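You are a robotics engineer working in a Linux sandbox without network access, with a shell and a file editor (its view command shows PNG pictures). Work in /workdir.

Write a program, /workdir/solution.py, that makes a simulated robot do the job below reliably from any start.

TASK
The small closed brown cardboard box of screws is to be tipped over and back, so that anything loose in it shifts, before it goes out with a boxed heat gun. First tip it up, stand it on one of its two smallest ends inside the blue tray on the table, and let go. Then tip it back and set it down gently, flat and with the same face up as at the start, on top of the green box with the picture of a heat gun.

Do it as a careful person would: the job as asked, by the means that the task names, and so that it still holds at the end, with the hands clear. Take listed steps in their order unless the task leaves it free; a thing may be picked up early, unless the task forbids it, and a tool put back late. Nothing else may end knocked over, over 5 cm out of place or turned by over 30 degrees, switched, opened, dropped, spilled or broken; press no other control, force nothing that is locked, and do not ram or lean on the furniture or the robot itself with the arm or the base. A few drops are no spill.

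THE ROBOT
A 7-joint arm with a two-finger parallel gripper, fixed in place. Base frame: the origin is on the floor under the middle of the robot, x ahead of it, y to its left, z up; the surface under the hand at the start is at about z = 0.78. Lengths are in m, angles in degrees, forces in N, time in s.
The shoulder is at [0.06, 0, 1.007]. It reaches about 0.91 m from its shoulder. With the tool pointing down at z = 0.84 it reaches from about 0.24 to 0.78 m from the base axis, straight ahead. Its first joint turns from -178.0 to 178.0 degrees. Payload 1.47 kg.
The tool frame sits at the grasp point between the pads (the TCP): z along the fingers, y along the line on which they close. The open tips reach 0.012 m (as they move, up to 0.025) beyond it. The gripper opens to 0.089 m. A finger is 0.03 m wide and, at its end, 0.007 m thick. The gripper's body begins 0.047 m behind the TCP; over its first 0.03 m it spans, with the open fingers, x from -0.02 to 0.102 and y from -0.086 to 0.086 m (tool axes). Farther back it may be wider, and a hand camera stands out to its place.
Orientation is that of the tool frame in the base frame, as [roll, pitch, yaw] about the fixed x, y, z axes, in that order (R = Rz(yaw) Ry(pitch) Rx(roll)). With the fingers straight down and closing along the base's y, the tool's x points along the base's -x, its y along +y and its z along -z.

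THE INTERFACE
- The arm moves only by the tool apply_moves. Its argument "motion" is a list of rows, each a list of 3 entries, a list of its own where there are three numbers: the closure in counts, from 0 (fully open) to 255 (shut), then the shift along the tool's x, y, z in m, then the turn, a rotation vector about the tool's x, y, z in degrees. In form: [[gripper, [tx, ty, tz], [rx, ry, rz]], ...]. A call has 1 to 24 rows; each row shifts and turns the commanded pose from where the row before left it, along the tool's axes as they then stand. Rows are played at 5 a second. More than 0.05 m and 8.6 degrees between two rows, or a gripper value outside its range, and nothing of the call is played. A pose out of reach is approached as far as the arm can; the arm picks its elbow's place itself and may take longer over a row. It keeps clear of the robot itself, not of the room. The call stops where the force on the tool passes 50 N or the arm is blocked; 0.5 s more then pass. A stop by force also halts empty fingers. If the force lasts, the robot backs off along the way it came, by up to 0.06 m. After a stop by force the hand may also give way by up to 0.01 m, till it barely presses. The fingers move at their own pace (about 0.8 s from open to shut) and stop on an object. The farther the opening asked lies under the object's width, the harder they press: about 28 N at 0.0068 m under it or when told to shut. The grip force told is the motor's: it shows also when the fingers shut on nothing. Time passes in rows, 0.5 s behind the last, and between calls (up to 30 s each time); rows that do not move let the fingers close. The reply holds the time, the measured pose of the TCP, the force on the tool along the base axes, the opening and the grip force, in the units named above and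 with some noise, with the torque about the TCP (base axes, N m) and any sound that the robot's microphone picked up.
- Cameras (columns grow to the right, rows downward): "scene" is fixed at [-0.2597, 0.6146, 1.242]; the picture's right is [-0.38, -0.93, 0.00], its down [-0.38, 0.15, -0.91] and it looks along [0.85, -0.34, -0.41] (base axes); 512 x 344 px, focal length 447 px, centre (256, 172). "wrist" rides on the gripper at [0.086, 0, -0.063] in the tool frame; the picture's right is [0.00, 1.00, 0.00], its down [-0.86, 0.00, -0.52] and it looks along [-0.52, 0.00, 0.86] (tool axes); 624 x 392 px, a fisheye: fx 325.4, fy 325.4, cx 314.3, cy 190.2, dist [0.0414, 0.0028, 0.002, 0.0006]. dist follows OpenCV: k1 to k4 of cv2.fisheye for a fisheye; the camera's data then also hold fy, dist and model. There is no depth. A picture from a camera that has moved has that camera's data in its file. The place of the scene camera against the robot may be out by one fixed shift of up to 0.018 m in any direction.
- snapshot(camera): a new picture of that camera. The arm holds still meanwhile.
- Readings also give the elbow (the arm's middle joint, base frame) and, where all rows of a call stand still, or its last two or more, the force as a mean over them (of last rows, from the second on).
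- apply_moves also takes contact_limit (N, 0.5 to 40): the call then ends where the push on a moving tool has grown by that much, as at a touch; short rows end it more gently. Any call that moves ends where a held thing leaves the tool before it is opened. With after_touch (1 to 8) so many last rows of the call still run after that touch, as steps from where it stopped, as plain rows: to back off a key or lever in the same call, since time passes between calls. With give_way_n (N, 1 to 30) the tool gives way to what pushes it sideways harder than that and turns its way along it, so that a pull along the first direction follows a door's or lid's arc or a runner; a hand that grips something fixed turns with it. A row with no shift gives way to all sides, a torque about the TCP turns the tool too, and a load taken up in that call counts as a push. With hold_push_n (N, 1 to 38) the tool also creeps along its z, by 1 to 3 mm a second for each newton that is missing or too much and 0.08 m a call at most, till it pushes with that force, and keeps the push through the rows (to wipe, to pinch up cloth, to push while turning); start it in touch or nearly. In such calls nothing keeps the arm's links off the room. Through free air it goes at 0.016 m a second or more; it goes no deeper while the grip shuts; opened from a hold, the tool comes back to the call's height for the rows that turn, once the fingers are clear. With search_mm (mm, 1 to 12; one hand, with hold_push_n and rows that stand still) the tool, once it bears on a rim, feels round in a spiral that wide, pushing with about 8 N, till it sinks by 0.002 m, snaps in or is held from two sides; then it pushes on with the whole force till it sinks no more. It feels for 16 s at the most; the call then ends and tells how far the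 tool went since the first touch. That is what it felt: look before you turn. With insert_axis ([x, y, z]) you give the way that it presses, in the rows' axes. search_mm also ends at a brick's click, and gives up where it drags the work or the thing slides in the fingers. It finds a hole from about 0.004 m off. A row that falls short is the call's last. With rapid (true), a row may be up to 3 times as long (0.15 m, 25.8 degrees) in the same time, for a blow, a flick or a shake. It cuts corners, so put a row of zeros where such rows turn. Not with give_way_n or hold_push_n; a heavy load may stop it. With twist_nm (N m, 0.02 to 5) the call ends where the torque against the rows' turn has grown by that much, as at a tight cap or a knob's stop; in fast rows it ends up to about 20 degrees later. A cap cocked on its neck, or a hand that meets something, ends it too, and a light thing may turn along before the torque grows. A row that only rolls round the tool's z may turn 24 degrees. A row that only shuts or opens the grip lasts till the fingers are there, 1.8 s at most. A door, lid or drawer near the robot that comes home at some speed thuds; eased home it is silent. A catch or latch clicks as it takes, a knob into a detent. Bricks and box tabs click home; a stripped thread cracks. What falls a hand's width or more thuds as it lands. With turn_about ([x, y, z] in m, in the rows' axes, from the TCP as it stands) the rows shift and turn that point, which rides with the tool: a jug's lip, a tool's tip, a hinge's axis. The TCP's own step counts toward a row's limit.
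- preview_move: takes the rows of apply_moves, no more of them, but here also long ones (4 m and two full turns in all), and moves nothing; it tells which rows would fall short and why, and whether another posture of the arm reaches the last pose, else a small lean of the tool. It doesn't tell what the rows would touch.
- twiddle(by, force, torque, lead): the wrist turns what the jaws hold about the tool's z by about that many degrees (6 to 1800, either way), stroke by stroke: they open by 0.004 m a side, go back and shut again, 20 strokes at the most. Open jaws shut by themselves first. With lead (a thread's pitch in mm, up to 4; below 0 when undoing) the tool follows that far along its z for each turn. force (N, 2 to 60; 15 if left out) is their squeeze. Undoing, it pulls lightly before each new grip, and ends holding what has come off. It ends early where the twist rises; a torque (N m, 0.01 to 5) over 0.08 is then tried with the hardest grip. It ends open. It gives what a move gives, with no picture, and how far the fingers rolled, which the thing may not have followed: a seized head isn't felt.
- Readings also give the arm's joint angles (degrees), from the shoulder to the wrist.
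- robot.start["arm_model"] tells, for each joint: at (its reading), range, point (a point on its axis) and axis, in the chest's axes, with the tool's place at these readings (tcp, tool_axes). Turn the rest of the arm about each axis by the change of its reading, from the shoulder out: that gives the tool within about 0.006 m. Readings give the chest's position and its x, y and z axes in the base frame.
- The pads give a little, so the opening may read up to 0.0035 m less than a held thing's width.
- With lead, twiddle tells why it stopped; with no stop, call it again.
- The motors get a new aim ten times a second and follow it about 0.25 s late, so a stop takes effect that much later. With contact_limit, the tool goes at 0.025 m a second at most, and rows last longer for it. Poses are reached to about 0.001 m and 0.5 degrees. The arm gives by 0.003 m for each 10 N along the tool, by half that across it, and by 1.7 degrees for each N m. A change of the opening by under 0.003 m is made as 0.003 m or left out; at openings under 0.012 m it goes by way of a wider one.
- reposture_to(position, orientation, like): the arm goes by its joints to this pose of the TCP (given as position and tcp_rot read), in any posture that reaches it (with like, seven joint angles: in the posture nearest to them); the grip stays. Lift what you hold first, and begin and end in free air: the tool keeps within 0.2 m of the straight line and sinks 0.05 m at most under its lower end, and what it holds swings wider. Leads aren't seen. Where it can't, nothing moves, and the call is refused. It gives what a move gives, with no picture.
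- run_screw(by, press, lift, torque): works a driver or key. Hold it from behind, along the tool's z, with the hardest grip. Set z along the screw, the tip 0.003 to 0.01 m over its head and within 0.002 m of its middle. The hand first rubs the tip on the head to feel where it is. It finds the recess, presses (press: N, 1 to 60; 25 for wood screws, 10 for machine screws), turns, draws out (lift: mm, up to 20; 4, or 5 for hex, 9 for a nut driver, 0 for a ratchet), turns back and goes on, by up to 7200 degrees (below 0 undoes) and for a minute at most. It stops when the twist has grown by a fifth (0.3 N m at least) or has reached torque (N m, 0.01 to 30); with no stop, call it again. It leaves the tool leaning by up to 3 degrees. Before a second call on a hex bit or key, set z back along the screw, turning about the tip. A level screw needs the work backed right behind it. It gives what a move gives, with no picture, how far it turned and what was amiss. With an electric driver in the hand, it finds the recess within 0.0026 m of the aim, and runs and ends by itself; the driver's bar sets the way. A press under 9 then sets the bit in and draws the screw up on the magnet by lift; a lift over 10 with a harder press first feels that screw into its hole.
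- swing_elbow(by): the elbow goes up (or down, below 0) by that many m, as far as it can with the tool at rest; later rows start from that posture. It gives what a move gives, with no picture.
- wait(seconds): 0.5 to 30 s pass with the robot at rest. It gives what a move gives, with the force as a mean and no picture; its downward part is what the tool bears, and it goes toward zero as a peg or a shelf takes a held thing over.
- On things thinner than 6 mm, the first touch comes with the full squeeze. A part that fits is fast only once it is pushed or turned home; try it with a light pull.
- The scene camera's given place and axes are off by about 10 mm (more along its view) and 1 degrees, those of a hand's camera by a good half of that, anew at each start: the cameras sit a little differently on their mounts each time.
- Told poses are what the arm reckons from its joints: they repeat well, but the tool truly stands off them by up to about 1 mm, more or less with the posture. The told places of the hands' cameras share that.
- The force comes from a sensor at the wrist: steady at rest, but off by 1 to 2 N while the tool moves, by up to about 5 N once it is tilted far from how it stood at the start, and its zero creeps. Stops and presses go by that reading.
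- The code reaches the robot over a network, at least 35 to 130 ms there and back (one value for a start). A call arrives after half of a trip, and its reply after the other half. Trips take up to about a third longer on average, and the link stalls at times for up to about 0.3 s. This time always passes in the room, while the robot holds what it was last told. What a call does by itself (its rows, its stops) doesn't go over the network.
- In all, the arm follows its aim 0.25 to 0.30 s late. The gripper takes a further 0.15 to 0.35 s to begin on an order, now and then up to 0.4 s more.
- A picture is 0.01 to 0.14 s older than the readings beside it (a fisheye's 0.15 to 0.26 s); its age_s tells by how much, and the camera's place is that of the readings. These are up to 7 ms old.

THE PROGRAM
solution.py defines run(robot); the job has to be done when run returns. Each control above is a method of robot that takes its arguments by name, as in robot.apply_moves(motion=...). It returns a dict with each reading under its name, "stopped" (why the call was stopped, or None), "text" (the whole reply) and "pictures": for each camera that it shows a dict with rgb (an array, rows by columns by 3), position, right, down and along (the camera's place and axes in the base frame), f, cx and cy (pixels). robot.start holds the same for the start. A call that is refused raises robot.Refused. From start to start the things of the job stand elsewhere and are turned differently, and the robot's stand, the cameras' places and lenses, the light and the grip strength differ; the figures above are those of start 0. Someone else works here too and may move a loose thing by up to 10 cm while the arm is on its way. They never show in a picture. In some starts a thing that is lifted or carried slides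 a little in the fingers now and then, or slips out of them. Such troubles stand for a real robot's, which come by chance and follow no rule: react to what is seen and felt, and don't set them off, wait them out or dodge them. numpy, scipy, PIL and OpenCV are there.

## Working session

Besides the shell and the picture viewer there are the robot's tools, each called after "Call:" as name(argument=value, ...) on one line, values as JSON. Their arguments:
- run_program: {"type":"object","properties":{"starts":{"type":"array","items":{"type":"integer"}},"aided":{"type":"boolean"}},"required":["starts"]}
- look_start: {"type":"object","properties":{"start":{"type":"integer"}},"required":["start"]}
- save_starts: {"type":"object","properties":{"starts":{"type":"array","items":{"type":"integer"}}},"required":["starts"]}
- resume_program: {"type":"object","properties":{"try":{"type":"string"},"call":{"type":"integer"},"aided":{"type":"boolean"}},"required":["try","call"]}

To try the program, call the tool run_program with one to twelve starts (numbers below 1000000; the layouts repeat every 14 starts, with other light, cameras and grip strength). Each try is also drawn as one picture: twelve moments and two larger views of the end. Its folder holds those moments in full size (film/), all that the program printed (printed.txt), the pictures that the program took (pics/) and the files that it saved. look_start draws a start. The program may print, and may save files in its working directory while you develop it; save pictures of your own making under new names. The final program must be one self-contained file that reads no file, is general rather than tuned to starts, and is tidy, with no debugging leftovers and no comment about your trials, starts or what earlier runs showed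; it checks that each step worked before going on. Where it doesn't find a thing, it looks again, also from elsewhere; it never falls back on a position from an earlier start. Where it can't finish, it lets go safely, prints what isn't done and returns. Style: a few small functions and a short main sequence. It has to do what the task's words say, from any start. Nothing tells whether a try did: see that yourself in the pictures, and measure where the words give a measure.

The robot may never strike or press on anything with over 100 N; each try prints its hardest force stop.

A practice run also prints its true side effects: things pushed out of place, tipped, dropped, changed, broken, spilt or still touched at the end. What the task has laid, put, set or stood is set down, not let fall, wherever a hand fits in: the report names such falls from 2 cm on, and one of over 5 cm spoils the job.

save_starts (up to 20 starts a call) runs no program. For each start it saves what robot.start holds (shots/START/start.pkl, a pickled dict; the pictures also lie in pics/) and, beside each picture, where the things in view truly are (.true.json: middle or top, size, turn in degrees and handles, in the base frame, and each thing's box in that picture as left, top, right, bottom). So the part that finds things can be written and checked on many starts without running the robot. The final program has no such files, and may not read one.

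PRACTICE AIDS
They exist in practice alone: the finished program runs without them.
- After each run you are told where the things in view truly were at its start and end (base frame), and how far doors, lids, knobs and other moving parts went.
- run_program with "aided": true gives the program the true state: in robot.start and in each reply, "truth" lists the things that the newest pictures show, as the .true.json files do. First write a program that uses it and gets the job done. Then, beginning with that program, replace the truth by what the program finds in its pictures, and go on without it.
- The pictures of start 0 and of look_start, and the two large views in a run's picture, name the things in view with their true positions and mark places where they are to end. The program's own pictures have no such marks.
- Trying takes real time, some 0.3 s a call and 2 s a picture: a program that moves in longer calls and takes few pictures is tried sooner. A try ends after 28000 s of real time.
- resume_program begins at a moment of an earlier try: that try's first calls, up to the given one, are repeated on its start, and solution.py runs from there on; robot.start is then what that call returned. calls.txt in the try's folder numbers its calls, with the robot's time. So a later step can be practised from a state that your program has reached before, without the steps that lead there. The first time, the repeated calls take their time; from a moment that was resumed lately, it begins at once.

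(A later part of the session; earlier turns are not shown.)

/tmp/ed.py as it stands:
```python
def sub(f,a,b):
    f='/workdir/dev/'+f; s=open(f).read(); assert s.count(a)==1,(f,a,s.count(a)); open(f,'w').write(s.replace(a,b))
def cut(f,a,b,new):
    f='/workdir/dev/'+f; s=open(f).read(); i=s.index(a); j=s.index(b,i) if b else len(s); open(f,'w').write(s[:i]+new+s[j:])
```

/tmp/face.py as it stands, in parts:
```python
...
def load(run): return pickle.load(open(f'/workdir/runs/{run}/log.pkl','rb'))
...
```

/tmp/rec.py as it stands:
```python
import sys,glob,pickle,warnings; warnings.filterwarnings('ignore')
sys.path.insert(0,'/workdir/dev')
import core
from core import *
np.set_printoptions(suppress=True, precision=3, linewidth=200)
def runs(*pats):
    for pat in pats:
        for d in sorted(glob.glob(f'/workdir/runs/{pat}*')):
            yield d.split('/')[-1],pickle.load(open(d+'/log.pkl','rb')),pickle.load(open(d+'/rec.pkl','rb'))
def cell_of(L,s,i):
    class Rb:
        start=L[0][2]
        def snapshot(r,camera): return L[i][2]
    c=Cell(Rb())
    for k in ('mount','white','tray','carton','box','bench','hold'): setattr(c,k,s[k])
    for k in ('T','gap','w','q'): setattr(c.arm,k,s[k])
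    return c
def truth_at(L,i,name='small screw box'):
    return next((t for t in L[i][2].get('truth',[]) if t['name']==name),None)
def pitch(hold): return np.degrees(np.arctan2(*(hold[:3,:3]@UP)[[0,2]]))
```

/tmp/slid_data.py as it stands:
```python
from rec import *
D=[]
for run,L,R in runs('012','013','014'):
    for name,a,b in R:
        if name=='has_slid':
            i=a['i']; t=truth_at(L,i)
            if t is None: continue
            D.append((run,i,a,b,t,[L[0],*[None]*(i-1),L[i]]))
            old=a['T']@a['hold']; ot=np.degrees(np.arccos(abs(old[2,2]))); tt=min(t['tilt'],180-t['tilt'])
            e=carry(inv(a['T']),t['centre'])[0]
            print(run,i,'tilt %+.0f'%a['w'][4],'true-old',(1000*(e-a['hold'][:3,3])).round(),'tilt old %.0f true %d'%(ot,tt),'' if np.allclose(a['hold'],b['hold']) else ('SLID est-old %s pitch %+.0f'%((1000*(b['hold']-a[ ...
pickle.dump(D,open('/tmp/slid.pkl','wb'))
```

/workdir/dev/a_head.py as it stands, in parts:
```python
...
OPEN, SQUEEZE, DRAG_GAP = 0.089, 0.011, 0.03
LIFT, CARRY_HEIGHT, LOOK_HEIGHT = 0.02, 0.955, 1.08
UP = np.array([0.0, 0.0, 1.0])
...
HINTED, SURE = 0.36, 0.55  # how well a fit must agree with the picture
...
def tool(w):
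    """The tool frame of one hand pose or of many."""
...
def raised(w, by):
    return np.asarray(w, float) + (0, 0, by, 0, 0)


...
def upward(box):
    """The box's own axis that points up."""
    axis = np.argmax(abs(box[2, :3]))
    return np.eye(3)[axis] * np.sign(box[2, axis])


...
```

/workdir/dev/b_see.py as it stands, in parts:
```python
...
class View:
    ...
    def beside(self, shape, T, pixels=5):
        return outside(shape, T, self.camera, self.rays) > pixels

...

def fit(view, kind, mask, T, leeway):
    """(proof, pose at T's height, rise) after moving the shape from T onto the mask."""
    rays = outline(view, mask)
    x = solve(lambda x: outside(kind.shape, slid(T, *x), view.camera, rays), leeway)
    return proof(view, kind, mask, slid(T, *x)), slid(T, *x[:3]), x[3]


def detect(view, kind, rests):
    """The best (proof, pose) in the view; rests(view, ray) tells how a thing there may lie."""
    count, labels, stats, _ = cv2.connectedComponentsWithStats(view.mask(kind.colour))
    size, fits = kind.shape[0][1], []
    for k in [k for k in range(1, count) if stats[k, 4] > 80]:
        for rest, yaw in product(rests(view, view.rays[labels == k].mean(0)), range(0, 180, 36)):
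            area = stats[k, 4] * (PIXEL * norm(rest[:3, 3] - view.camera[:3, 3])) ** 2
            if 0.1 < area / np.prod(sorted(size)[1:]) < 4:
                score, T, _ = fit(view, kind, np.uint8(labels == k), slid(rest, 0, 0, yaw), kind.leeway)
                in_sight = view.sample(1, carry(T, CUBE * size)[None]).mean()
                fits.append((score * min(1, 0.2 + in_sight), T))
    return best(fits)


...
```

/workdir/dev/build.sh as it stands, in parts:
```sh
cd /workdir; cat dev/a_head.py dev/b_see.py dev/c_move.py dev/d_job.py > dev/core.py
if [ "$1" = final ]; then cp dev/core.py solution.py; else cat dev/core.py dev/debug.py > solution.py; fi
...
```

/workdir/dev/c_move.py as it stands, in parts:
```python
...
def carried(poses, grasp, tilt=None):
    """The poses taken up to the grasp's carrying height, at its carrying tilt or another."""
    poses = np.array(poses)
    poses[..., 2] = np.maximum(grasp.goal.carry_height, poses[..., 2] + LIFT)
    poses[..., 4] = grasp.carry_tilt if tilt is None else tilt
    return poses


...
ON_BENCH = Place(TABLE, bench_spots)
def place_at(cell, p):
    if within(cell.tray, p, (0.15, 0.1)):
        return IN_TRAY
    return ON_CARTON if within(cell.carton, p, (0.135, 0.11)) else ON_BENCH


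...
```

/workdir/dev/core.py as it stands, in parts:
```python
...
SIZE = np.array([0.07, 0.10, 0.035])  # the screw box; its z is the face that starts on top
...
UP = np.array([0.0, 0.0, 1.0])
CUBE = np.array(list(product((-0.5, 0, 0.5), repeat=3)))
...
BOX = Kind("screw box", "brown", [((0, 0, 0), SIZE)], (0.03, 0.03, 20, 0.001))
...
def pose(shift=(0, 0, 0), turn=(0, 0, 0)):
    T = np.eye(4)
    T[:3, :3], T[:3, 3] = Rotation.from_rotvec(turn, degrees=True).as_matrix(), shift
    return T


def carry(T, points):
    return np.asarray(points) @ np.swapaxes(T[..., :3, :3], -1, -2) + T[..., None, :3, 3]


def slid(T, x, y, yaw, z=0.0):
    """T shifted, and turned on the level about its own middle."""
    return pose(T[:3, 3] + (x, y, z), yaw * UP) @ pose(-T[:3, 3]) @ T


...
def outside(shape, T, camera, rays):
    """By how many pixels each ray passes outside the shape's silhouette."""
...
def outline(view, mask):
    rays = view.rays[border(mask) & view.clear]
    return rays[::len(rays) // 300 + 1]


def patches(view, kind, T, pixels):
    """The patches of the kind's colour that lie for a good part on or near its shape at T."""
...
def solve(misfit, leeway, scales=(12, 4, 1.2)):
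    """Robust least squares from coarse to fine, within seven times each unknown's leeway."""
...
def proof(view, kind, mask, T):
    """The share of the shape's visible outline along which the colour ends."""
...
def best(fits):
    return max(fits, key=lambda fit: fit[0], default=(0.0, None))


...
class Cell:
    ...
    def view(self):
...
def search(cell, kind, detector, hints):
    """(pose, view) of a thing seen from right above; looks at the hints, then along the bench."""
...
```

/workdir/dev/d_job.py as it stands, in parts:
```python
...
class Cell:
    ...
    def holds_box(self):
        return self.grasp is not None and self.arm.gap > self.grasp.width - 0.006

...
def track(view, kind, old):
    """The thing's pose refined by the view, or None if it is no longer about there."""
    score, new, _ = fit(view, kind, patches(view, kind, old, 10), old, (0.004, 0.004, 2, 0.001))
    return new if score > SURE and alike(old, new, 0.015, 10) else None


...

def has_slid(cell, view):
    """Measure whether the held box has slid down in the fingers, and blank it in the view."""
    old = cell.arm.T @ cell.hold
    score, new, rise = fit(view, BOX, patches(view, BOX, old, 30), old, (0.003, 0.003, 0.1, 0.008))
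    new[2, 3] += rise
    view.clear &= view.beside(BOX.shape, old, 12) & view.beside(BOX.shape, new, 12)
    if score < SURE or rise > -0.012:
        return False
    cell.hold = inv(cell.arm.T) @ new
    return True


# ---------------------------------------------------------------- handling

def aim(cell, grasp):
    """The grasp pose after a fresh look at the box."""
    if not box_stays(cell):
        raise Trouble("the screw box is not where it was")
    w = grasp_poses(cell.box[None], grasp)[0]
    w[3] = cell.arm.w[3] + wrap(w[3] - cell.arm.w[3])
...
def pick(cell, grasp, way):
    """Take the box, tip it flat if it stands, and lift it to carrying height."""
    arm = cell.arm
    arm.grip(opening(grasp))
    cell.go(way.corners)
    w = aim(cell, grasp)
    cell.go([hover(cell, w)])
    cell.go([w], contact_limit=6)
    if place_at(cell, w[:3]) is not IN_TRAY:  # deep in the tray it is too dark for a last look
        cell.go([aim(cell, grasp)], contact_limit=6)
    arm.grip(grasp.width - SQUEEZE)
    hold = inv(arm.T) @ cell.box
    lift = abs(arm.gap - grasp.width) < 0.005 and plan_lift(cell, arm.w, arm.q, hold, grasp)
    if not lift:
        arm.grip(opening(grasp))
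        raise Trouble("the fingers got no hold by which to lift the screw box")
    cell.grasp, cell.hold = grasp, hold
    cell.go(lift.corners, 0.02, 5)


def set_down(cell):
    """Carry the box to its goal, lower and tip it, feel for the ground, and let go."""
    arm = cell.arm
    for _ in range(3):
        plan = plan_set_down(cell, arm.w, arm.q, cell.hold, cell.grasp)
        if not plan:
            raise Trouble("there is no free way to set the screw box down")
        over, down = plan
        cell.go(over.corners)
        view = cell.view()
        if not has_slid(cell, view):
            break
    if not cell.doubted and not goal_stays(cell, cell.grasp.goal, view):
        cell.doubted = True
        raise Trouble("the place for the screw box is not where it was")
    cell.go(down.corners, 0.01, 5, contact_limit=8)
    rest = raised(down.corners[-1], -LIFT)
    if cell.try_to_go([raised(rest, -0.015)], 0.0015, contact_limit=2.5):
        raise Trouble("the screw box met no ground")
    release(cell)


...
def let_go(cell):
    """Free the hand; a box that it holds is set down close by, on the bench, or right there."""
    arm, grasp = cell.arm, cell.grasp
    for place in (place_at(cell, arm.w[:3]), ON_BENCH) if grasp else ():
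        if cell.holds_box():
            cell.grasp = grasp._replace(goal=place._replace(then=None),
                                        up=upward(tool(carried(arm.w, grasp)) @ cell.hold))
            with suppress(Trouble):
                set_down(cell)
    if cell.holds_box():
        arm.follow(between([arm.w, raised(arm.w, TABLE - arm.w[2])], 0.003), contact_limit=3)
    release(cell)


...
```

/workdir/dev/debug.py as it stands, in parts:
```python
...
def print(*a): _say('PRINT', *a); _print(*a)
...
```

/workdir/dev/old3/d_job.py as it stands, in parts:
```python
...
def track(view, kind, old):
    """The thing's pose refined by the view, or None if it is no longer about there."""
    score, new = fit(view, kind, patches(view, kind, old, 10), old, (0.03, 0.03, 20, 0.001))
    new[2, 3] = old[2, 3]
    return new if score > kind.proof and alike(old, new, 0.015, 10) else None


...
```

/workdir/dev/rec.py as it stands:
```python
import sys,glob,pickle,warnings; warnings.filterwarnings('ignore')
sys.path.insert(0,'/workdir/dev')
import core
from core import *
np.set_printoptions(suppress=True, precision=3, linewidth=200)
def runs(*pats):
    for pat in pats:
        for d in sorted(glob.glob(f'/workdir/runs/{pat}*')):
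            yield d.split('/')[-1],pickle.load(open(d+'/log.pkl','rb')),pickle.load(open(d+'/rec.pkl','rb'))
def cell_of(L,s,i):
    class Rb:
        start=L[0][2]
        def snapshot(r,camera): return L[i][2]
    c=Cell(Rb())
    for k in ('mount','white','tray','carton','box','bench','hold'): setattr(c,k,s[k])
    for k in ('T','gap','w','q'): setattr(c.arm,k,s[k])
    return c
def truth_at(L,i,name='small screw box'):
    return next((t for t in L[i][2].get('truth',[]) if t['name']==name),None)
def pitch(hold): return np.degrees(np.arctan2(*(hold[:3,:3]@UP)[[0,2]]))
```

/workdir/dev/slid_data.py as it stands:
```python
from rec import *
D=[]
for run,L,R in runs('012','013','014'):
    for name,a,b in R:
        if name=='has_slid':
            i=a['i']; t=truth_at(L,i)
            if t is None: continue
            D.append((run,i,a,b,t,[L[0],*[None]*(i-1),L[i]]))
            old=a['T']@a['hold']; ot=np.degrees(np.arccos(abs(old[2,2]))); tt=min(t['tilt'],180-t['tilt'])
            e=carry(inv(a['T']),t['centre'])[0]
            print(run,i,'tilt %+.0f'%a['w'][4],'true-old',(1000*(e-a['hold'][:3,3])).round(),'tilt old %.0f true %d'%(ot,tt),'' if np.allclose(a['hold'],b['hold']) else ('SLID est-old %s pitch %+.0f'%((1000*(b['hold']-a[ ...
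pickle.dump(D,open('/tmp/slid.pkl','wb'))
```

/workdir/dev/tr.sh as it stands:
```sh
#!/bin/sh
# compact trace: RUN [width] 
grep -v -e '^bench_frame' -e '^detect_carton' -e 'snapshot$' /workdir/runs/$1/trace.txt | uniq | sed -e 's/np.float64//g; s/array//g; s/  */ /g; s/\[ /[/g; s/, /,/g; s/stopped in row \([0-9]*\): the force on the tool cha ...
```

```bash
cd /workdir/dev; export OMP_NUM_THREADS=1; time python3 replay.py 016; sh tr.sh 016_start86 170 | sed -n 1,110p
```

```text
016_start73 14; 016_start76 49; 016_start83 10; 016_start84 24; 016_start85 35; 016_start86 19; 016_start87 13; 016_start88 10; 016_start89 26; 016_start90 18; 016_start91 15; 016_start92 10;  #1 5 1.8 [0.3595,0.2342,1.1199] [179.9,0.0,-180.0]  0.0889 0.0 
 truth [0.211,0.414,0.797] -77.0 0 in tool [0.148 0.179 0.323]
 #2 repos 0 4.7 [0.3971,0.1744,1.12] [179.9,-10.1,57.3]  0.0889 0.1 
 #3 7 6.7 [0.4333,0.1187,1.0794] [-179.9,-31.0,82.2]  0.0889 0.1 
 truth [0.211,0.414,0.797] -77.0 0 in tool [0.079 -0.26 0.378]
 #5 18 11.3 [0.3733,0.2386,1.081] [-179.9,-30.9,-27.3]  0.0889 0.0 
 truth [0.211,0.414,0.797] -77.0 0 in tool [-0.339 -0.081 0.128]
calibrate () -> (T([-0.0033 0. 0.0083] rv[0.1 0.1 -0. ]),T([0.4416 0.2026 0.84 ] rv[0. 0. 59.8])) 0.1s
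 #7 10 14.4 [0.4652,0.0456,1.0807] [-179.9,-31.0,6.1]  0.0889 0.1 
 truth [0.211,0.414,0.797] -77.0 0 in tool [-0.329 -0.393 0.134]
 #9 5 16.3 [0.5205,-0.0107,1.0802] [179.7,-31.0,-0.9]  0.0889 0.1 
 truth [0.211,0.414,0.797] -77.0 0 in tool [-0.417 -0.42 0.078]
search (heat gun box) -> (T([0.6057 -0.0081 0.82 ] rv[0. 0. 44.]),.) 0.5s
 #11 19 21.8 [0.1788,0.3478,1.0799] [179.9,-30.9,71.2]  0.0889 0.0 
 truth [0.211,0.414,0.797] -77.0 0 in tool [-0.083 0.009 0.28 ]
search  -> (T([0.2113 0.415 0.7975] rv[0. 0. -77.3]),.) 0.3s
plan_transfer (tray_spots/0.95) -> (G(front[0. 1. 0.] tilt 52.5 carry 52.5 up[-0. -1. -0.] w0.07),way) 0.7s
 #13 11 26.5 [0.1843,0.4094,0.8777] [-179.8,-52.5,12.5]  0.0889 0.0 
 truth [0.211,0.414,0.797] -77.0 0 in tool [-0.048 0.002 0.071]
track  -> T([0.2091 0.413 0.7975] rv[0. 0. -77.1]) proof 0.95 0.1s
 #15 3 28.0 [0.1818,0.4059,0.8776] [-179.9,-52.5,12.5]  0.0889 0.1 
 #16 5 6 31.8 [0.1812,0.4067,0.8077] [-179.9,-52.5,13.0]  0.0889 0.0 
 truth [0.211,0.414,0.797] -77.0 0 in tool [0.01 -0. 0.031]
track  -> T([0.2091 0.4122 0.7975] rv[0. 0. -76.9]) proof 0.97 0.1s
 #18 3 6 33.2 [0.1821,0.4065,0.8078] [-179.9,-52.5,13.0]  0.0889 0.0 
 #19 6 35.6 [0.1821,0.4064,0.8083] [-179.9,-52.5,13.0]  0.068 22.6 
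 truth [0.212,0.414,0.798] -77.0 0 in tool [0.011 -0.001 0.031]
 #20 11 38.5 [0.1822,0.4061,0.9548] [-179.8,-52.5,12.9]  0.068 22.5 
 truth [0.212,0.413,0.944] -77.0 0 in tool [0.01 0. 0.031]
 #21 15 42.9 [0.4187,0.2077,0.9569] [179.9,-52.9,-76.8]  0.068 22.6 
 truth [0.425,0.178,0.942] -167.0 4 in tool [0.006 0.001 0.033]
has_slid () -> False T([0.0083 0.0005 0.0285] rv[127.5 0. 89.9]) 0.1s
track (blue tray) -> T([0.4403 0.2035 0.84 ] rv[0. 0. 59.9]) proof 0.97 0.1s
 #23 15 8 48.3 [0.4185,0.2077,0.8808] [-179.7,-22.3,-77.2]  0.068 22.6 
 truth [0.423,0.19,0.853] -167.0 35 in tool [0.006 -0. 0.033]
 #24 14 8 51.7 [0.4197,0.2074,0.8818] [179.6,37.3,-77.3]  0.068 23.1 
 truth [0.416,0.223,0.852] -167.0 95 in tool [0.005 -0. 0.033]
 #25 13 2.5 54.9 [0.4191,0.2074,0.8656] [-179.6,37.4,-76.9]  0.068 22.5 TOUCH 13
 truth [0.415,0.223,0.835] -167.0 95 in tool [0.006 0.001 0.034]
 #26 6 57.3 [0.4191,0.2074,0.8656] [-179.6,37.4,-76.9]  0.0889 0.1 
 truth [0.414,0.227,0.834] -167.0 90 in tool [0.003 0.001 0.037]
 #27 7 59.3 [0.4193,0.2072,0.9401] [179.9,37.7,-77.2]  0.0889 0.1 
 #28 wait 0 61.4 [0.4193,0.2073,0.94] [179.9,37.7,-77.2]  0.0889 0.2 
 truth [0.414,0.227,0.834] -167.0 90 in tool [0.049 0.001 0.096]
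track  -> T([0.4116 0.2287 0.834 ] rv[-90. 0. -167.3]) proof 0.94 0.1s
plan_transfer (carton_spots/0.95) -> (G(front[0. 0. 1.] tilt -37.5 carry 52.5 up[0. 0. 1.] w0.07),way) 0.2s
 #30 3 63.1 [0.4136,0.218,0.9401] [179.5,37.3,-77.4]  0.0889 0.2 
 truth [0.414,0.227,0.834] -167.0 90 in tool [0.057 -0.003 0.09 ]
track  -> T([0.412 0.2286 0.834 ] rv[-90. 0. -167.5]) proof 0.97 0.1s
 #32 3 64.6 [0.4145,0.2188,0.9398] [-179.6,37.4,-77.4]  0.0889 0.0 
 #33 5 6 68.8 [0.4141,0.2189,0.8617] [180.0,37.6,-77.2]  0.0889 0.1 
 #34 6 71.2 [0.414,0.2187,0.8622] [180.0,37.6,-77.2]  0.068 22.1 
 truth [0.412,0.227,0.834] -167.0 90 in tool [0.01 0. 0.028]
 #35 14 74.6 [0.4145,0.2183,0.8816] [-180.0,-17.9,-77.3]  0.068 22.6 
 truth [0.418,0.2,0.837] -167.0 64 in tool [0.004 0.001 0.048]
 #36 14 78.0 [0.4139,0.2191,0.9552] [179.9,-52.5,-76.8]  0.068 22.4 
 truth [0.423,0.179,0.93] -167.0 29 in tool [0.005 0. 0.048]
 #37 12 81.2 [0.6076,0.0067,0.9555] [-179.9,-52.4,-76.2]  0.068 23.2 
 truth [0.617,-0.033,0.931] -166.0 30 in tool [0.005 0. 0.047]
 truth [0.618,-0.032,0.93] -166.0 30 in tool [0.004 -0.001 0.047]
has_slid () -> False T([0.0092 -0.0002 0.0285] rv[127.6 -0.2 90.2]) 0.1s
lid_agreement () -> -0.006666319 0.0s
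PRINT Looking again: the place for the screw box is not where it was.
 #39 3 82.9 [0.6087,0.0092,0.9544] [179.8,-52.4,-75.7]  0.068 22.2 
 truth [0.619,-0.03,0.929] -166.0 30 in tool [0.005 -0. 0.048]
has_slid () -> False T([0.0092 -0.0002 0.0285] rv[127.6 -0.2 90.2]) 0.1s
 #41 9 8 84.6 [0.6089,0.0099,0.9522] [-179.5,-52.7,-76.3]  0.068 21.6 TOUCH 3
 truth [0.619,-0.03,0.928] -166.0 29 in tool [0.006 0. 0.047]
 #42 20 89.5 [0.2517,0.3742,0.9565] [-179.8,-52.8,5.9]  0.068 22.6 
 truth [0.293,0.379,0.933] -84.0 28 in tool [0.006 -0. 0.047]
has_slid () -> False T([0.0092 -0.0002 0.0285] rv[127.6 -0.2 90.2]) 0.1s
 #44 17 8 92.3 [0.2514,0.3777,0.9233] [-179.7,-51.9,6.0]  0.068 22.1 TOUCH 6
 truth [0.292,0.383,0.899] -84.0 29 in tool [0.006 -0.001 0.047]
 #45 17 3 93.3 [0.2514,0.3777,0.9233] [-179.7,-51.9,6.0]  0.068 22.7 TOUCH 2
 #46 6 95.8 [0.2522,0.3769,0.923] [179.6,-51.7,6.5]  0.0889 0.0 
 truth [0.292,0.393,0.834] -112.0 90 in tool [-0.044 -0.012 0.088]
 #47 7 97.8 [0.2519,0.3771,0.9933] [-179.8,-52.0,6.1]  0.0889 0.0 
let_go () -> None 1.0s
 #48 11 100.6 [0.2322,0.339,1.1204] [179.8,-0.1,6.1]  0.0889 0.1 
 #49 repos 0 103.1 [0.3958,0.178,1.1203] [-179.8,-10.2,57.8]  0.0889 0.1 
 #50 8 105.3 [0.3709,0.1644,1.08] [179.6,-31.0,28.2]  0.0889 0.1 
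 truth [0.292,0.393,0.834] -112.0 90 in tool [-0.094 -0.24 0.229]
 #52 8 108.2 [0.2928,0.3018,1.0806] [-179.8,-30.7,52.2]  0.0889 0.1 
 truth [0.292,0.393,0.834] -112.0 90 in tool [-0.064 -0.056 0.249]
search (blue tray) -> (T([0.3421 0.3635 0.84 ] rv[0. 0. 39.8]),.) 1.1s
 #54 15 112.3 [0.526,-0.0073,1.0795] [-179.9,-31.4,-0.6]  0.0889 0.0 
 truth [0.292,0.393,0.834] -112.0 90 in tool [-0.331 -0.398 0.086]
 #56 9 115.1 [0.6618,-0.1288,1.0793] [-179.8,-31.0,-12.4]  0.0889 0.1 
 truth [0.292,0.393,0.834] -112.0 90 in tool [-0.532 -0.43 -0.032]
search (heat gun box) -> (T([0.7416 -0.1452 0.82 ] rv[0. 0. 52.]),.) 0.6s
 #58 23 120.8 [0.239,0.3121,1.0814] [-179.7,-30.6,60.0]  0.0889 0.1 
 truth [0.292,0.393,0.834] -112.0 90 in tool [-0.043 0.007 0.262]
search  -> (T([0.2919 0.3933 0.834 ] rv[90. 0. 67.6]),.) 0.8s
name_faces () -> T([0.2919 0.3933 0.834 ] rv[-90. -0. -112.4]) last T([0.2793 0.381 0.913 ] rv[-0.5 0.5 -83.8]) fell True 0.0s
plan_transfer (carton_spots/0.95) -> (G(front[0. 0. 1.] tilt -37.5 carry 52.5 up[0. 0. 1.] w0.07),way) 0.1s
 #60 18 126.0 [0.3027,0.3891,0.94] [-180.0,37.5,-22.4]  0.0889 0.1 
 truth [0.292,0.393,0.834] -112.0 90 in tool [0.056 0. 0.091]
track  -> T([0.2885 0.3926 0.834 ] rv[-90. 0. -112.2]) proof 0.96 0.1s
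 #62 3 127.4 [0.2975,0.3885,0.9401] [-180.0,37.5,-22.3]  0.0889 0.0 
 #63 5 6 131.6 [0.2983,0.3887,0.8618] [-180.0,37.5,-22.3]  0.0889 0.0 
 #64 6 133.9 [0.2985,0.3888,0.8627] [-180.0,37.5,-22.3]  0.068 22.7 
 truth [0.291,0.392,0.834] -112.0 90 in tool [0.011 -0. 0.028]
 #65 13 137.2 [0.298,0.3895,0.9539] [-179.9,2.6,-22.0]  0.068 22.6 
 truth [0.307,0.386,0.927] -112.0 55 in tool [0.011 -0. 0.026]
 #66 13 139.9 [0.2995,0.3879,0.9555] [-179.9,-49.7,-22.5]  0.0589 0.0 stopped in row 11: the held thing left the tool; the commanded pose is ['heard: thud','stopped in ro
 truth [0.316,0.379,0.801] -99.0 0 in tool [-0.106 0.002 0.114]
PRINT Looking again: the screw box slipped out of the fingers.
 #67 6 142.3 [0.2999,0.3876,0.9555] [-179.9,-49.7,-22.4]  0.0889 0.0 
let_go () -> None 0.0s
 #68 12 145.3 [0.2591,0.3232,1.1206] [-180.0,0.1,-22.2]  0.0889 0.2 
real	2m23.170s
user	2m21.165s
sys	0m1.933s
```

```bash
cd /workdir/dev; export OMP_NUM_THREADS=1; sed -i "s/runs('012','013','014')/runs('012','013','014','015','016')/" slid_data.py; time python3 slid_data.py > /tmp/sl.txt; wc -l /tmp/sl.txt; awk '{print}' /tmp/sl.txt | sed 's/_start/s/; s/true-old//; s/tilt //g' | python3 -c "
import sys,re
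for l in sys.stdin:
    v=[float(x) for x in re.search(r'\[(.*?)\]',l)[1].split()]; m=re.search(r'old (\d+) true (\d+)',l)
    if max(map(abs,v))>5 or abs(int(m[1])-int(m[2]))>4: print(l,end='')
"
```

```text
151 /tmp/sl.txt
012s26 20 -8  [-12.  -1.  21.] old 0 true 0 SLID est-old [-12.   2.  22.] pitch -1
012s7 20 -7  [ 7.  1. 19.] old 1 true 0 SLID est-old [ 6.  1. 23.] pitch -3
013s12 20 -15  [-1.  1. 21.] old 0 true 0 SLID est-old [-4.  3. 22.] pitch -1
013s7 37 +52  [-4. -0.  4.] old 0 true 6 SLID est-old [-8.  0.  7.] pitch +2
013s7 55 +53  [1. 1. 2.] old 0 true 8 SLID est-old [-6.  2.  6.] pitch +2
013s7 57 +53  [ 7. -1. -5.] old 2 true 8 
014s61 69 -30  [7. 1. 6.] old 0 true 11 SLID est-old [ 0. -1.  4.] pitch +4
014s61 122 -60  [10. -5.  1.] old 9 true 0 
014s62 51 +60  [ 3.  0. -4.] old 5 true 0 SLID est-old [15. -3. -9.] pitch -26
014s65 26 +7  [3. 1. 7.] old 1 true 0 SLID est-old [-1.  2.  9.] pitch +1
014s65 164 -37  [ 6. -0. 11.] old 9 true 5 
014s71 75 +22  [-1. -0.  6.] old 0 true 3 SLID est-old [-5.  2.  9.] pitch +4
015s77 20 -8  [ 6. -1. 19.] old 0 true 0 SLID est-old [ 3.  1. 22.] pitch -0
015s79 127 -45  [ 3. -0.  4.] old 0 true 7 
015s81 48 +23  [-1. -1. 21.] old 0 true 0 SLID est-old [-1.  0. 24.] pitch +0
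015s81 67 +52  [-4.  1.  3.] old 1 true 7 
016s76 112 +15  [-0.  0.  7.] old 0 true 2 
016s85 24 +8  [ 4.  0. 21.] old 0 true 0 SLID est-old [ 2.  0. 23.] pitch +0
016s86 38 +52  [-5. -1. 19.] old 0 true 30 
016s86 40 +52  [-5. -0. 19.] old 0 true 30 
016s86 43 +53  [-3. -0. 19.] old 1 true 28 
016s89 72 +53  [-7. -1. 21.] old 0 true 42 
016s89 74 +53  [-8. -1. 21.] old 0 true 42 
real	0m2.598s
user	0m0.938s
sys	0m1.277s
```

```bash
cd /workdir/dev; export OMP_NUM_THREADS=1; cat > slid_test.py <<'EOF'
from rec import *
import time
D=pickle.load(open('/tmp/slid.pkl','rb')); E=[]
def shifted(hand,hold,x,z,p): return hand@pose((x,0,z),(0,p,0))@hold
t0=time.time()
for run,i,a,b,t,L in D:
    c=cell_of(L,a,i); v=c.view(); hand=a['T']; hold=a['hold']
    true=np.array(t['centre']); old=hand@hold; tt=min(t['tilt'],180-t['tilt'])
    if np.degrees(np.arccos(abs(old[2,2])))>2.5: continue
    m=patches(v,BOX,old,45); rays=outline(v,m)
    # small leeway fit
    def f(start,lee):
        mv=lambda x: hand@pose((x[0],x[3],x[1]),(0,x[2],0))@start
        x=solve(lambda x: outside(BOX.shape,mv(x),v.camera,rays),lee)
        return proof(v,BOX,m,mv(x)),mv(x)
    s0,T0=f(hold,(0.0008,0.0008,0.5,0.0005))
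    sag=inv(hand)@pose(-0.02*UP)@old
    fits=[f(pose(turn=(0,p,0))@h,(0.005,0.005,4,0.0005)) for h,p in ((hold,0),(sag,0),(sag,-30),(sag,30))]
    s1,T1=best(fits)
    tilt=lambda T: np.degrees(np.arccos(abs(T[2,2])))
    low=lambda T: carry(T,CUBE*SIZE)[:,2].min()
    row=(run.replace('_start','s'),i,round(a['w'][4]),1000*norm(true-old[:3,3]),tt,s0,s1,1000*norm(T1[:3,3]-old[:3,3]),1000*norm(T1[:3,3]-true),tilt(T1),1000*(low(T1)-low(old)),np.argmax([x[0] for x in fits]))
    E.append(row)
    if row[3]>6 or s0<0.6 or row[7]>8 or row[9]>6: print('%s %3d t%+3d | true d%2.0f tilt%2d | s0 %.2f s1 %.2f d%2.0f err%2.0f tilt%2.0f low%+3.0f k%d'%row)
print(len(E),(time.time()-t0)/len(E))
EOF
python3 slid_test.py
```

```text
012s26  20 t -8 | true d24 tilt 0 | s0 0.33 s1 0.92 d25 err 3 tilt 1 low-21 k0
012s7  20 t -7 | true d20 tilt 0 | s0 -0.19 s1 0.76 d23 err 4 tilt 2 low-24 k0
013s12  20 t-15 | true d21 tilt 0 | s0 0.46 s1 0.97 d23 err 4 tilt 1 low-21 k0
013s7  37 t+52 | true d 6 tilt 6 | s0 0.76 s1 0.79 d11 err 5 tilt 2 low-13 k1
013s7  55 t+53 | true d 2 tilt 8 | s0 0.72 s1 0.76 d 9 err 9 tilt 2 low-11 k1
013s7  57 t+53 | true d 9 tilt 8 | s0 0.76 s1 0.76 d 1 err 9 tilt 3 low -0 k0
014s61  37 t-30 | true d 5 tilt 4 | s0 0.44 s1 0.81 d 7 err12 tilt 9 low -0 k2
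014s61  69 t-30 | true d10 tilt11 | s0 0.89 s1 0.92 d 4 err 8 tilt 4 low -6 k0
014s61 120 t-60 | true d 2 tilt 0 | s0 0.29 s1 0.90 d11 err13 tilt 9 low +1 k0
014s63  53 t+60 | true d 2 tilt 0 | s0 0.59 s1 0.62 d 4 err 6 tilt 2 low -5 k3
014s65  26 t +7 | true d 7 tilt 0 | s0 0.74 s1 0.96 d 9 err 5 tilt 1 low -9 k0
014s65 162 t-38 | true d 6 tilt 4 | s0 0.94 s1 0.95 d 8 err12 tilt10 low -1 k1
014s67  56 t+52 | true d 3 tilt 1 | s0 0.48 s1 0.52 d 4 err 7 tilt 2 low -4 k3
014s69 105 t-30 | true d 2 tilt 0 | s0 0.46 s1 0.49 d 4 err 6 tilt 1 low -1 k1
014s69 139 t+30 | true d 4 tilt 4 | s0 0.90 s1 0.93 d10 err 6 tilt 6 low-15 k1
014s70 128 t-30 | true d 1 tilt 0 | s0 0.37 s1 0.66 d 8 err 8 tilt10 low -0 k2
014s71  75 t+22 | true d 6 tilt 3 | s0 0.81 s1 0.96 d10 err 5 tilt 5 low-14 k1
015s74  59 t+53 | true d 6 tilt 1 | s0 0.70 s1 0.71 d 4 err 5 tilt 8 low -4 k3
015s75  24 t-30 | true d 5 tilt 0 | s0 0.38 s1 0.68 d20 err17 tilt 3 low +9 k2
015s76  64 t+15 | true d 5 tilt 1 | s0 0.67 s1 0.94 d11 err 7 tilt 4 low-14 k0
015s77  20 t -8 | true d20 tilt 0 | s0 0.09 s1 0.88 d22 err 4 tilt 2 low-23 k1
015s77  67 t+30 | true d 3 tilt 4 | s0 0.82 s1 0.91 d 3 err 2 tilt 8 low -9 k0
015s78  37 t+60 | true d 3 tilt 1 | s0 0.54 s1 0.61 d 2 err 4 tilt 2 low -3 k3
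015s79 127 t-45 | true d 5 tilt 7 | s0 0.89 s1 0.90 d 5 err 2 tilt 7 low-11 k0
015s81  48 t+23 | true d21 tilt 0 | s0 0.43 s1 0.94 d26 err 5 tilt 3 low-26 k2
015s81  67 t+52 | true d 5 tilt 7 | s0 0.91 s1 0.93 d10 err 4 tilt 4 low-12 k0
016s73  55 t+52 | true d 4 tilt 1 | s0 0.54 s1 0.43 d 9 err11 tilt 2 low -5 k3
016s76 112 t+15 | true d 7 tilt 2 | s0 0.64 s1 0.93 d14 err 8 tilt 4 low-17 k0
016s83  42 t+60 | true d 1 tilt 0 | s0 0.84 s1 0.88 d 5 err 5 tilt 8 low -9 k1
016s85  24 t +8 | true d21 tilt 0 | s0 -0.06 s1 0.89 d23 err 2 tilt 1 low-22 k1
016s86  22 t+53 | true d 5 tilt 4 | s0 0.85 s1 0.77 d11 err 7 tilt 2 low-12 k3
016s86  38 t+52 | true d19 tilt30 | s0 0.06 s1 0.94 d25 err 7 tilt27 low-42 k0
016s86  40 t+52 | true d20 tilt30 | s0 0.06 s1 0.94 d25 err 7 tilt27 low-42 k1
016s86  43 t+53 | true d19 tilt28 | s0 0.07 s1 0.92 d23 err 7 tilt25 low-39 k0
016s87  54 t+60 | true d 1 tilt 0 | s0 0.77 s1 0.82 d 4 err 4 tilt 7 low -9 k0
016s88  20 t+30 | true d 3 tilt 4 | s0 0.84 s1 0.95 d 4 err 1 tilt 7 low -9 k2
016s88  36 t+52 | true d 1 tilt 1 | s0 0.60 s1 0.60 d 3 err 4 tilt 2 low -5 k1
016s89  35 t-30 | true d 2 tilt 0 | s0 0.38 s1 0.81 d 7 err 7 tilt 8 low +1 k1
016s89  72 t+53 | true d22 tilt42 | s0 0.06 s1 0.88 d27 err 5 tilt41 low-52 k2
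016s89  74 t+53 | true d22 tilt42 | s0 0.05 s1 0.88 d27 err 5 tilt41 low-52 k2
142 0.201652231350751
```

```bash
cd /workdir/dev; export OMP_NUM_THREADS=1; mkdir -p old4; cp a_head.py b_see.py c_move.py d_job.py debug.py old4/; python3 - <<'EOF'
from ed import *
sub('a_head.py','LIFT, CARRY_HEIGHT, LOOK_HEIGHT = 0.02, 0.955, 1.08','LIFT, CARRY_HEIGHT, LOOK_HEIGHT = 0.03, 0.965, 1.08')
cut('b_see.py','def fit(view','def detect(view','''def fit(view, kind, mask, T, leeway, move=slid):
    """(proof, pose) after moving the shape from T onto the mask.

    The move's fourth unknown only takes up the camera's errors and is left out of the pose."""
    rays = outline(view, mask)
    x = solve(lambda x: outside(kind.shape, move(T, *x), view.camera, rays), leeway)
    return proof(view, kind, mask, move(T, *x)), move(T, *x[:3])


''')
sub('b_see.py','score, T, _ = fit(','score, T = fit(')
sub('d_job.py','score, new, _ = fit(','score, new = fit(')
cut('d_job.py','def has_slid(','# ---------------------------------------------------------------- handling','''def has_slid(cell, view):
    """Measure whether the held box has sagged in the fingers, and blank it in the view."""
    def in_jaws(T, x, z, pitch, y=0.0):
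        return hand @ pose((x, y, z), (0, pitch, 0)) @ inv(hand) @ T

    hand = cell.arm.T
    old = hand @ cell.hold
    mask = patches(view, BOX, old, 45)
    starts = [old] + [in_jaws(slid(old, 0, 0, 0, -0.02), 0, 0, pitch) for pitch in (-30, 0, 30)]
    score, new = best(fit(view, BOX, mask, T, (0.005, 0.005, 4, 0.0005), in_jaws) for T in starts)
    view.clear &= view.beside(BOX.shape, old, 12) & view.beside(BOX.shape, new, 12)
    was, now = carry(np.array([old, new]), CUBE * SIZE)[..., 2].min(1)
    if score < SURE or now > was - 0.016:
        return False
    cell.hold = inv(hand) @ new
    return True


''')
sub('d_job.py','''    arm = cell.arm
    for _ in range(3):
        plan = plan_set_down''','''    arm = cell.arm
    has_slid(cell, cell.view())
    for _ in range(3):
        plan = plan_set_down''')
sub('d_job.py','raised(rest, -0.015)','raised(rest, -0.02)')
cut('d_job.py','    for place in (place_at(cell, arm.w[:3]), ON_BENCH) if grasp','    if cell.holds_box():\n        arm.follow','''    ups = dict.fromkeys(map(tuple, (upward(tool(carried(arm.w, grasp)) @ cell.hold),
                                    upward(cell.box), grasp.up))) if grasp else ()
    for up, place in product(ups, (place_at(cell, arm.w[:3]), ON_BENCH) if grasp else ()):
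        if cell.holds_box():
            cell.grasp = grasp._replace(goal=place._replace(then=None), up=np.array(up))
            with suppress(Trouble):
                set_down(cell)
''')
EOF
sed -n '/^def let_go/,/^def advance/p' d_job.py; sh build.sh; python3 - <<'EOF'
from rec import *
D=pickle.load(open('/tmp/slid.pkl','rb'))
for run,i,a,b,t,L in D:
    c=cell_of(L,a,i); v=c.view(); old=a['T']@a['hold']; true=np.array(t['centre'])
    r=has_slid(c,v)
    if r or norm(true-old[:3,3])>0.012: print(run,i,r,'true d %.0f'%(1000*norm(true-old[:3,3])),'err',(1000*((a['T']@c.hold)[:3,3]-true)).round(),t['tilt'],np.degrees(np.arccos(abs((a['T']@c.hold)[2,2]))).round())
EOF
```

```text
def let_go(cell):
    """Free the hand; a box that it holds is set down close by, on the bench, or right there."""
    arm, grasp = cell.arm, cell.grasp
    ups = dict.fromkeys(map(tuple, (upward(tool(carried(arm.w, grasp)) @ cell.hold),
                                    upward(cell.box), grasp.up))) if grasp else ()
    for up, place in product(ups, (place_at(cell, arm.w[:3]), ON_BENCH) if grasp else ()):
        if cell.holds_box():
            cell.grasp = grasp._replace(goal=place._replace(then=None), up=np.array(up))
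            with suppress(Trouble):
                set_down(cell)
    if cell.holds_box():
        arm.follow(between([arm.w, raised(arm.w, TABLE - arm.w[2])], 0.003), contact_limit=3)
    release(cell)


def advance(cell, goal):
1079 dev/core.py
012_start26 20 True true d 24 err [-0.  1. -2.] 0 1.0
012_start7 20 True true d 20 err [-1. -2. -4.] 0 2.0
013_start12 20 True true d 21 err [ 3.  2. -0.] 0 1.0
014_start65 164 False true d 12 err [-2.  1. 12.] 5 9.0
015_start77 20 True true d 20 err [-1. -3. -2.] 0 2.0
015_start81 48 True true d 21 err [ 1. -0. -5.] 0 3.0
016_start76 112 True true d 7 err [-1. -2. -7.] 2 4.0
016_start85 24 True true d 21 err [-1. -0. -2.] 0 1.0
016_start86 38 True true d 19 err [-0. -1. -6.] 30 27.0
016_start86 40 True true d 20 err [-0. -0. -6.] 30 27.0
016_start86 43 True true d 19 err [-1. -0. -6.] 28 25.0
016_start89 72 True true d 22 err [ 1. -1. -5.] 42 41.0
016_start89 74 True true d 22 err [ 1. -0. -5.] 42 41.0
```

```bash
cd /workdir/dev; export OMP_NUM_THREADS=1; python3 - <<'EOF'
from ed import *
cut('d_job.py','    ups = dict.fromkeys(map(tuple','    if cell.holds_box():\n        arm.follow','''    if cell.holds_box():
        ups = upward(tool(carried(arm.w, grasp)) @ cell.hold), upward(cell.box), grasp.up
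        places = place_at(cell, arm.w[:3]), ON_BENCH
        for up, place in product(dict.fromkeys(map(tuple, ups)), places):
            if cell.holds_box():
                cell.grasp = grasp._replace(goal=place._replace(then=None), up=np.array(up))
                with suppress(Trouble):
                    set_down(cell)
''')
EOF
sh build.sh; cat plan_test.py | head -40; cat rand_test.py | head -60
```

```text
1080 dev/core.py
import sys, time
sys.path.insert(0,'/workdir/dev')
import core
from core import *
from truth import *
np.set_printoptions(suppress=True, precision=3, linewidth=200)
FAR={}
class R:
    def __init__(s,k): s.start=shot(k)
HG={6:((-0.047,0.861,0.816),-65)}
def make(k, rng=None):
    L=layout(k); c=Cell(R(k%14))
    c.tray=pose(L['tray'][0],L['tray'][1]*UP); c.carton=pose(L['gun'][0],L['gun'][1]*UP); c.box=pose(L['box'][0],L['box'][1]*UP); c.box[2,3]=0.7975
    n=(L['bin'][0][:2]@ahead(45)[:2]) if 'bin' in L else (L['tray'][0][:2]@ahead(45)[:2])
    n=BENCH.get(k%14,n)
    c.bench=(pose(n*ahead(45),45*UP),0.38)
    g=c.grid; c.bare=abs(g@ahead(45)-n-0*g[...,2])<0.185
    for T,h in ((c.tray,(.17,.12)),(c.carton,(.145,.12))): c.bare&=~np.all(abs(carry(inv(T),g)[...,:2])<h,-1)
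    pts=[]
    if 'hg' in L:
        T=pose(L['hg'][0],L['hg'][1]*UP)
        pts+=list(carry(T,np.array(list(product(np.arange(-.12,.121,.01),np.arange(-.1,.101,.01),(-.016,.014,.034))))))
        c.bare&=~np.all(abs(carry(inv(T),g)[...,:2])<(.13,.11),-1)
    c.clutter=cKDTree(np.array(pts).reshape(-1,3))
    return c
BENCH={}
import pickle,os
if os.path.exists('/workdir/dev/bench.pkl'): BENCH=pickle.load(open('/workdir/dev/bench.pkl','rb'))
def look(c):
    p=c.box[:3,3]; h=azimuth(p); w=np.r_[p[:2]-0.08*ahead(h)[:2],1.08,h,31]
    c.arm.w=w; c.arm.q=c.arm.joints(np.array([h,0,0,110,0,40,0.]),[w]*8)[0][-1]
def sim(c,goals=(IN_TRAY,ON_CARTON)):
    look(c); log=[]
    for goal in goals:
        for _ in range(9):
            places=next_places(c,goal)
            g=first(plan_transfer(c,p) for p in places)
            if g:
                g=g[0]
                w=grasp_poses(c.box[None],g)[0]; hold=inv(tool(w))@c.box; way=reach(c,w,opening(g)); lift=plan_lift(c,w,way.q,hold,g)
from plan_test import *
mode=sys.argv[1]; rng=np.random.default_rng(int(sys.argv[2])); N=int(sys.argv[3]); bad=0; from collections import Counter; C=Counter()
RESTS=[((0,0,0),0.035),((180,0,0),0.035),((0,90,0),0.07),((90,0,0),0.1)]
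def case(mode,seed):
    rng=np.random.default_rng(seed); k=seed%14; c=make(k); goals=(IN_TRAY,ON_CARTON)
    while True:
        if mode=='mover':
            B=slid(c.box0 if hasattr(c,'box0') else c.box,*(rng.uniform(0.03,0.1)*ahead(rng.uniform(0,360))[:2]),rng.uniform(-30,30)); g=TABLE
        else:
            turn,h=RESTS[rng.choice(4,p=[.4,.25,.25,.1])]
            p={'tray':carry(c.tray,[rng.uniform(-.13,.13),rng.uniform(-.08,.08),0])[0],'bench':carry(c.tray,[rng.uniform(-.3,.3),rng.uniform(-.3,.3),0])[0],'carton':carry(c.carton,[rng.uniform(-.125,.125),rng.uniform(-.1,.1),0])[0]}[mode]
            g={'tray':TRAY_FLOOR,'bench':TABLE,'carton':CARTON_TOP}[mode]
            B=pose((p[0],p[1],g+h/2),rng.uniform(0,360)*UP)@pose(turn=turn)
            if rng.random()<.5 or mode=='carton': goals=(ON_CARTON,)
        pts=carry(B,np.array(list(product(np.linspace(-.5,.5,5),repeat=3)))*SIZE); pts[:,2]=np.maximum(pts[:,2],g+0.012)
        if c.distance(pts).min()>0.001 and place_at(c,B[:3,3]).height==g and within(c.bench[0],B[:3,3],(0.17,2)): break
    c.box=B; return c,goals
if __name__=='__main__':
  for seed in range(int(sys.argv[2]),int(sys.argv[2])+N):
    c,goals=case(mode,seed); B=c.box.copy(); t=time.time(); ok,log=sim(c,goals); key=''.join(l[0] for l in log)+('' if ok else '!'); C[key]+=1
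    if not ok or len(log)>4: print(seed,ok,'up',upward(B),carry(inv(c.tray),B[:3,3])[0].round(2),len(goals),'%.0fs'%(time.time()-t),' '.join(log[:4]),flush=True)
  print(mode,dict(C))
```

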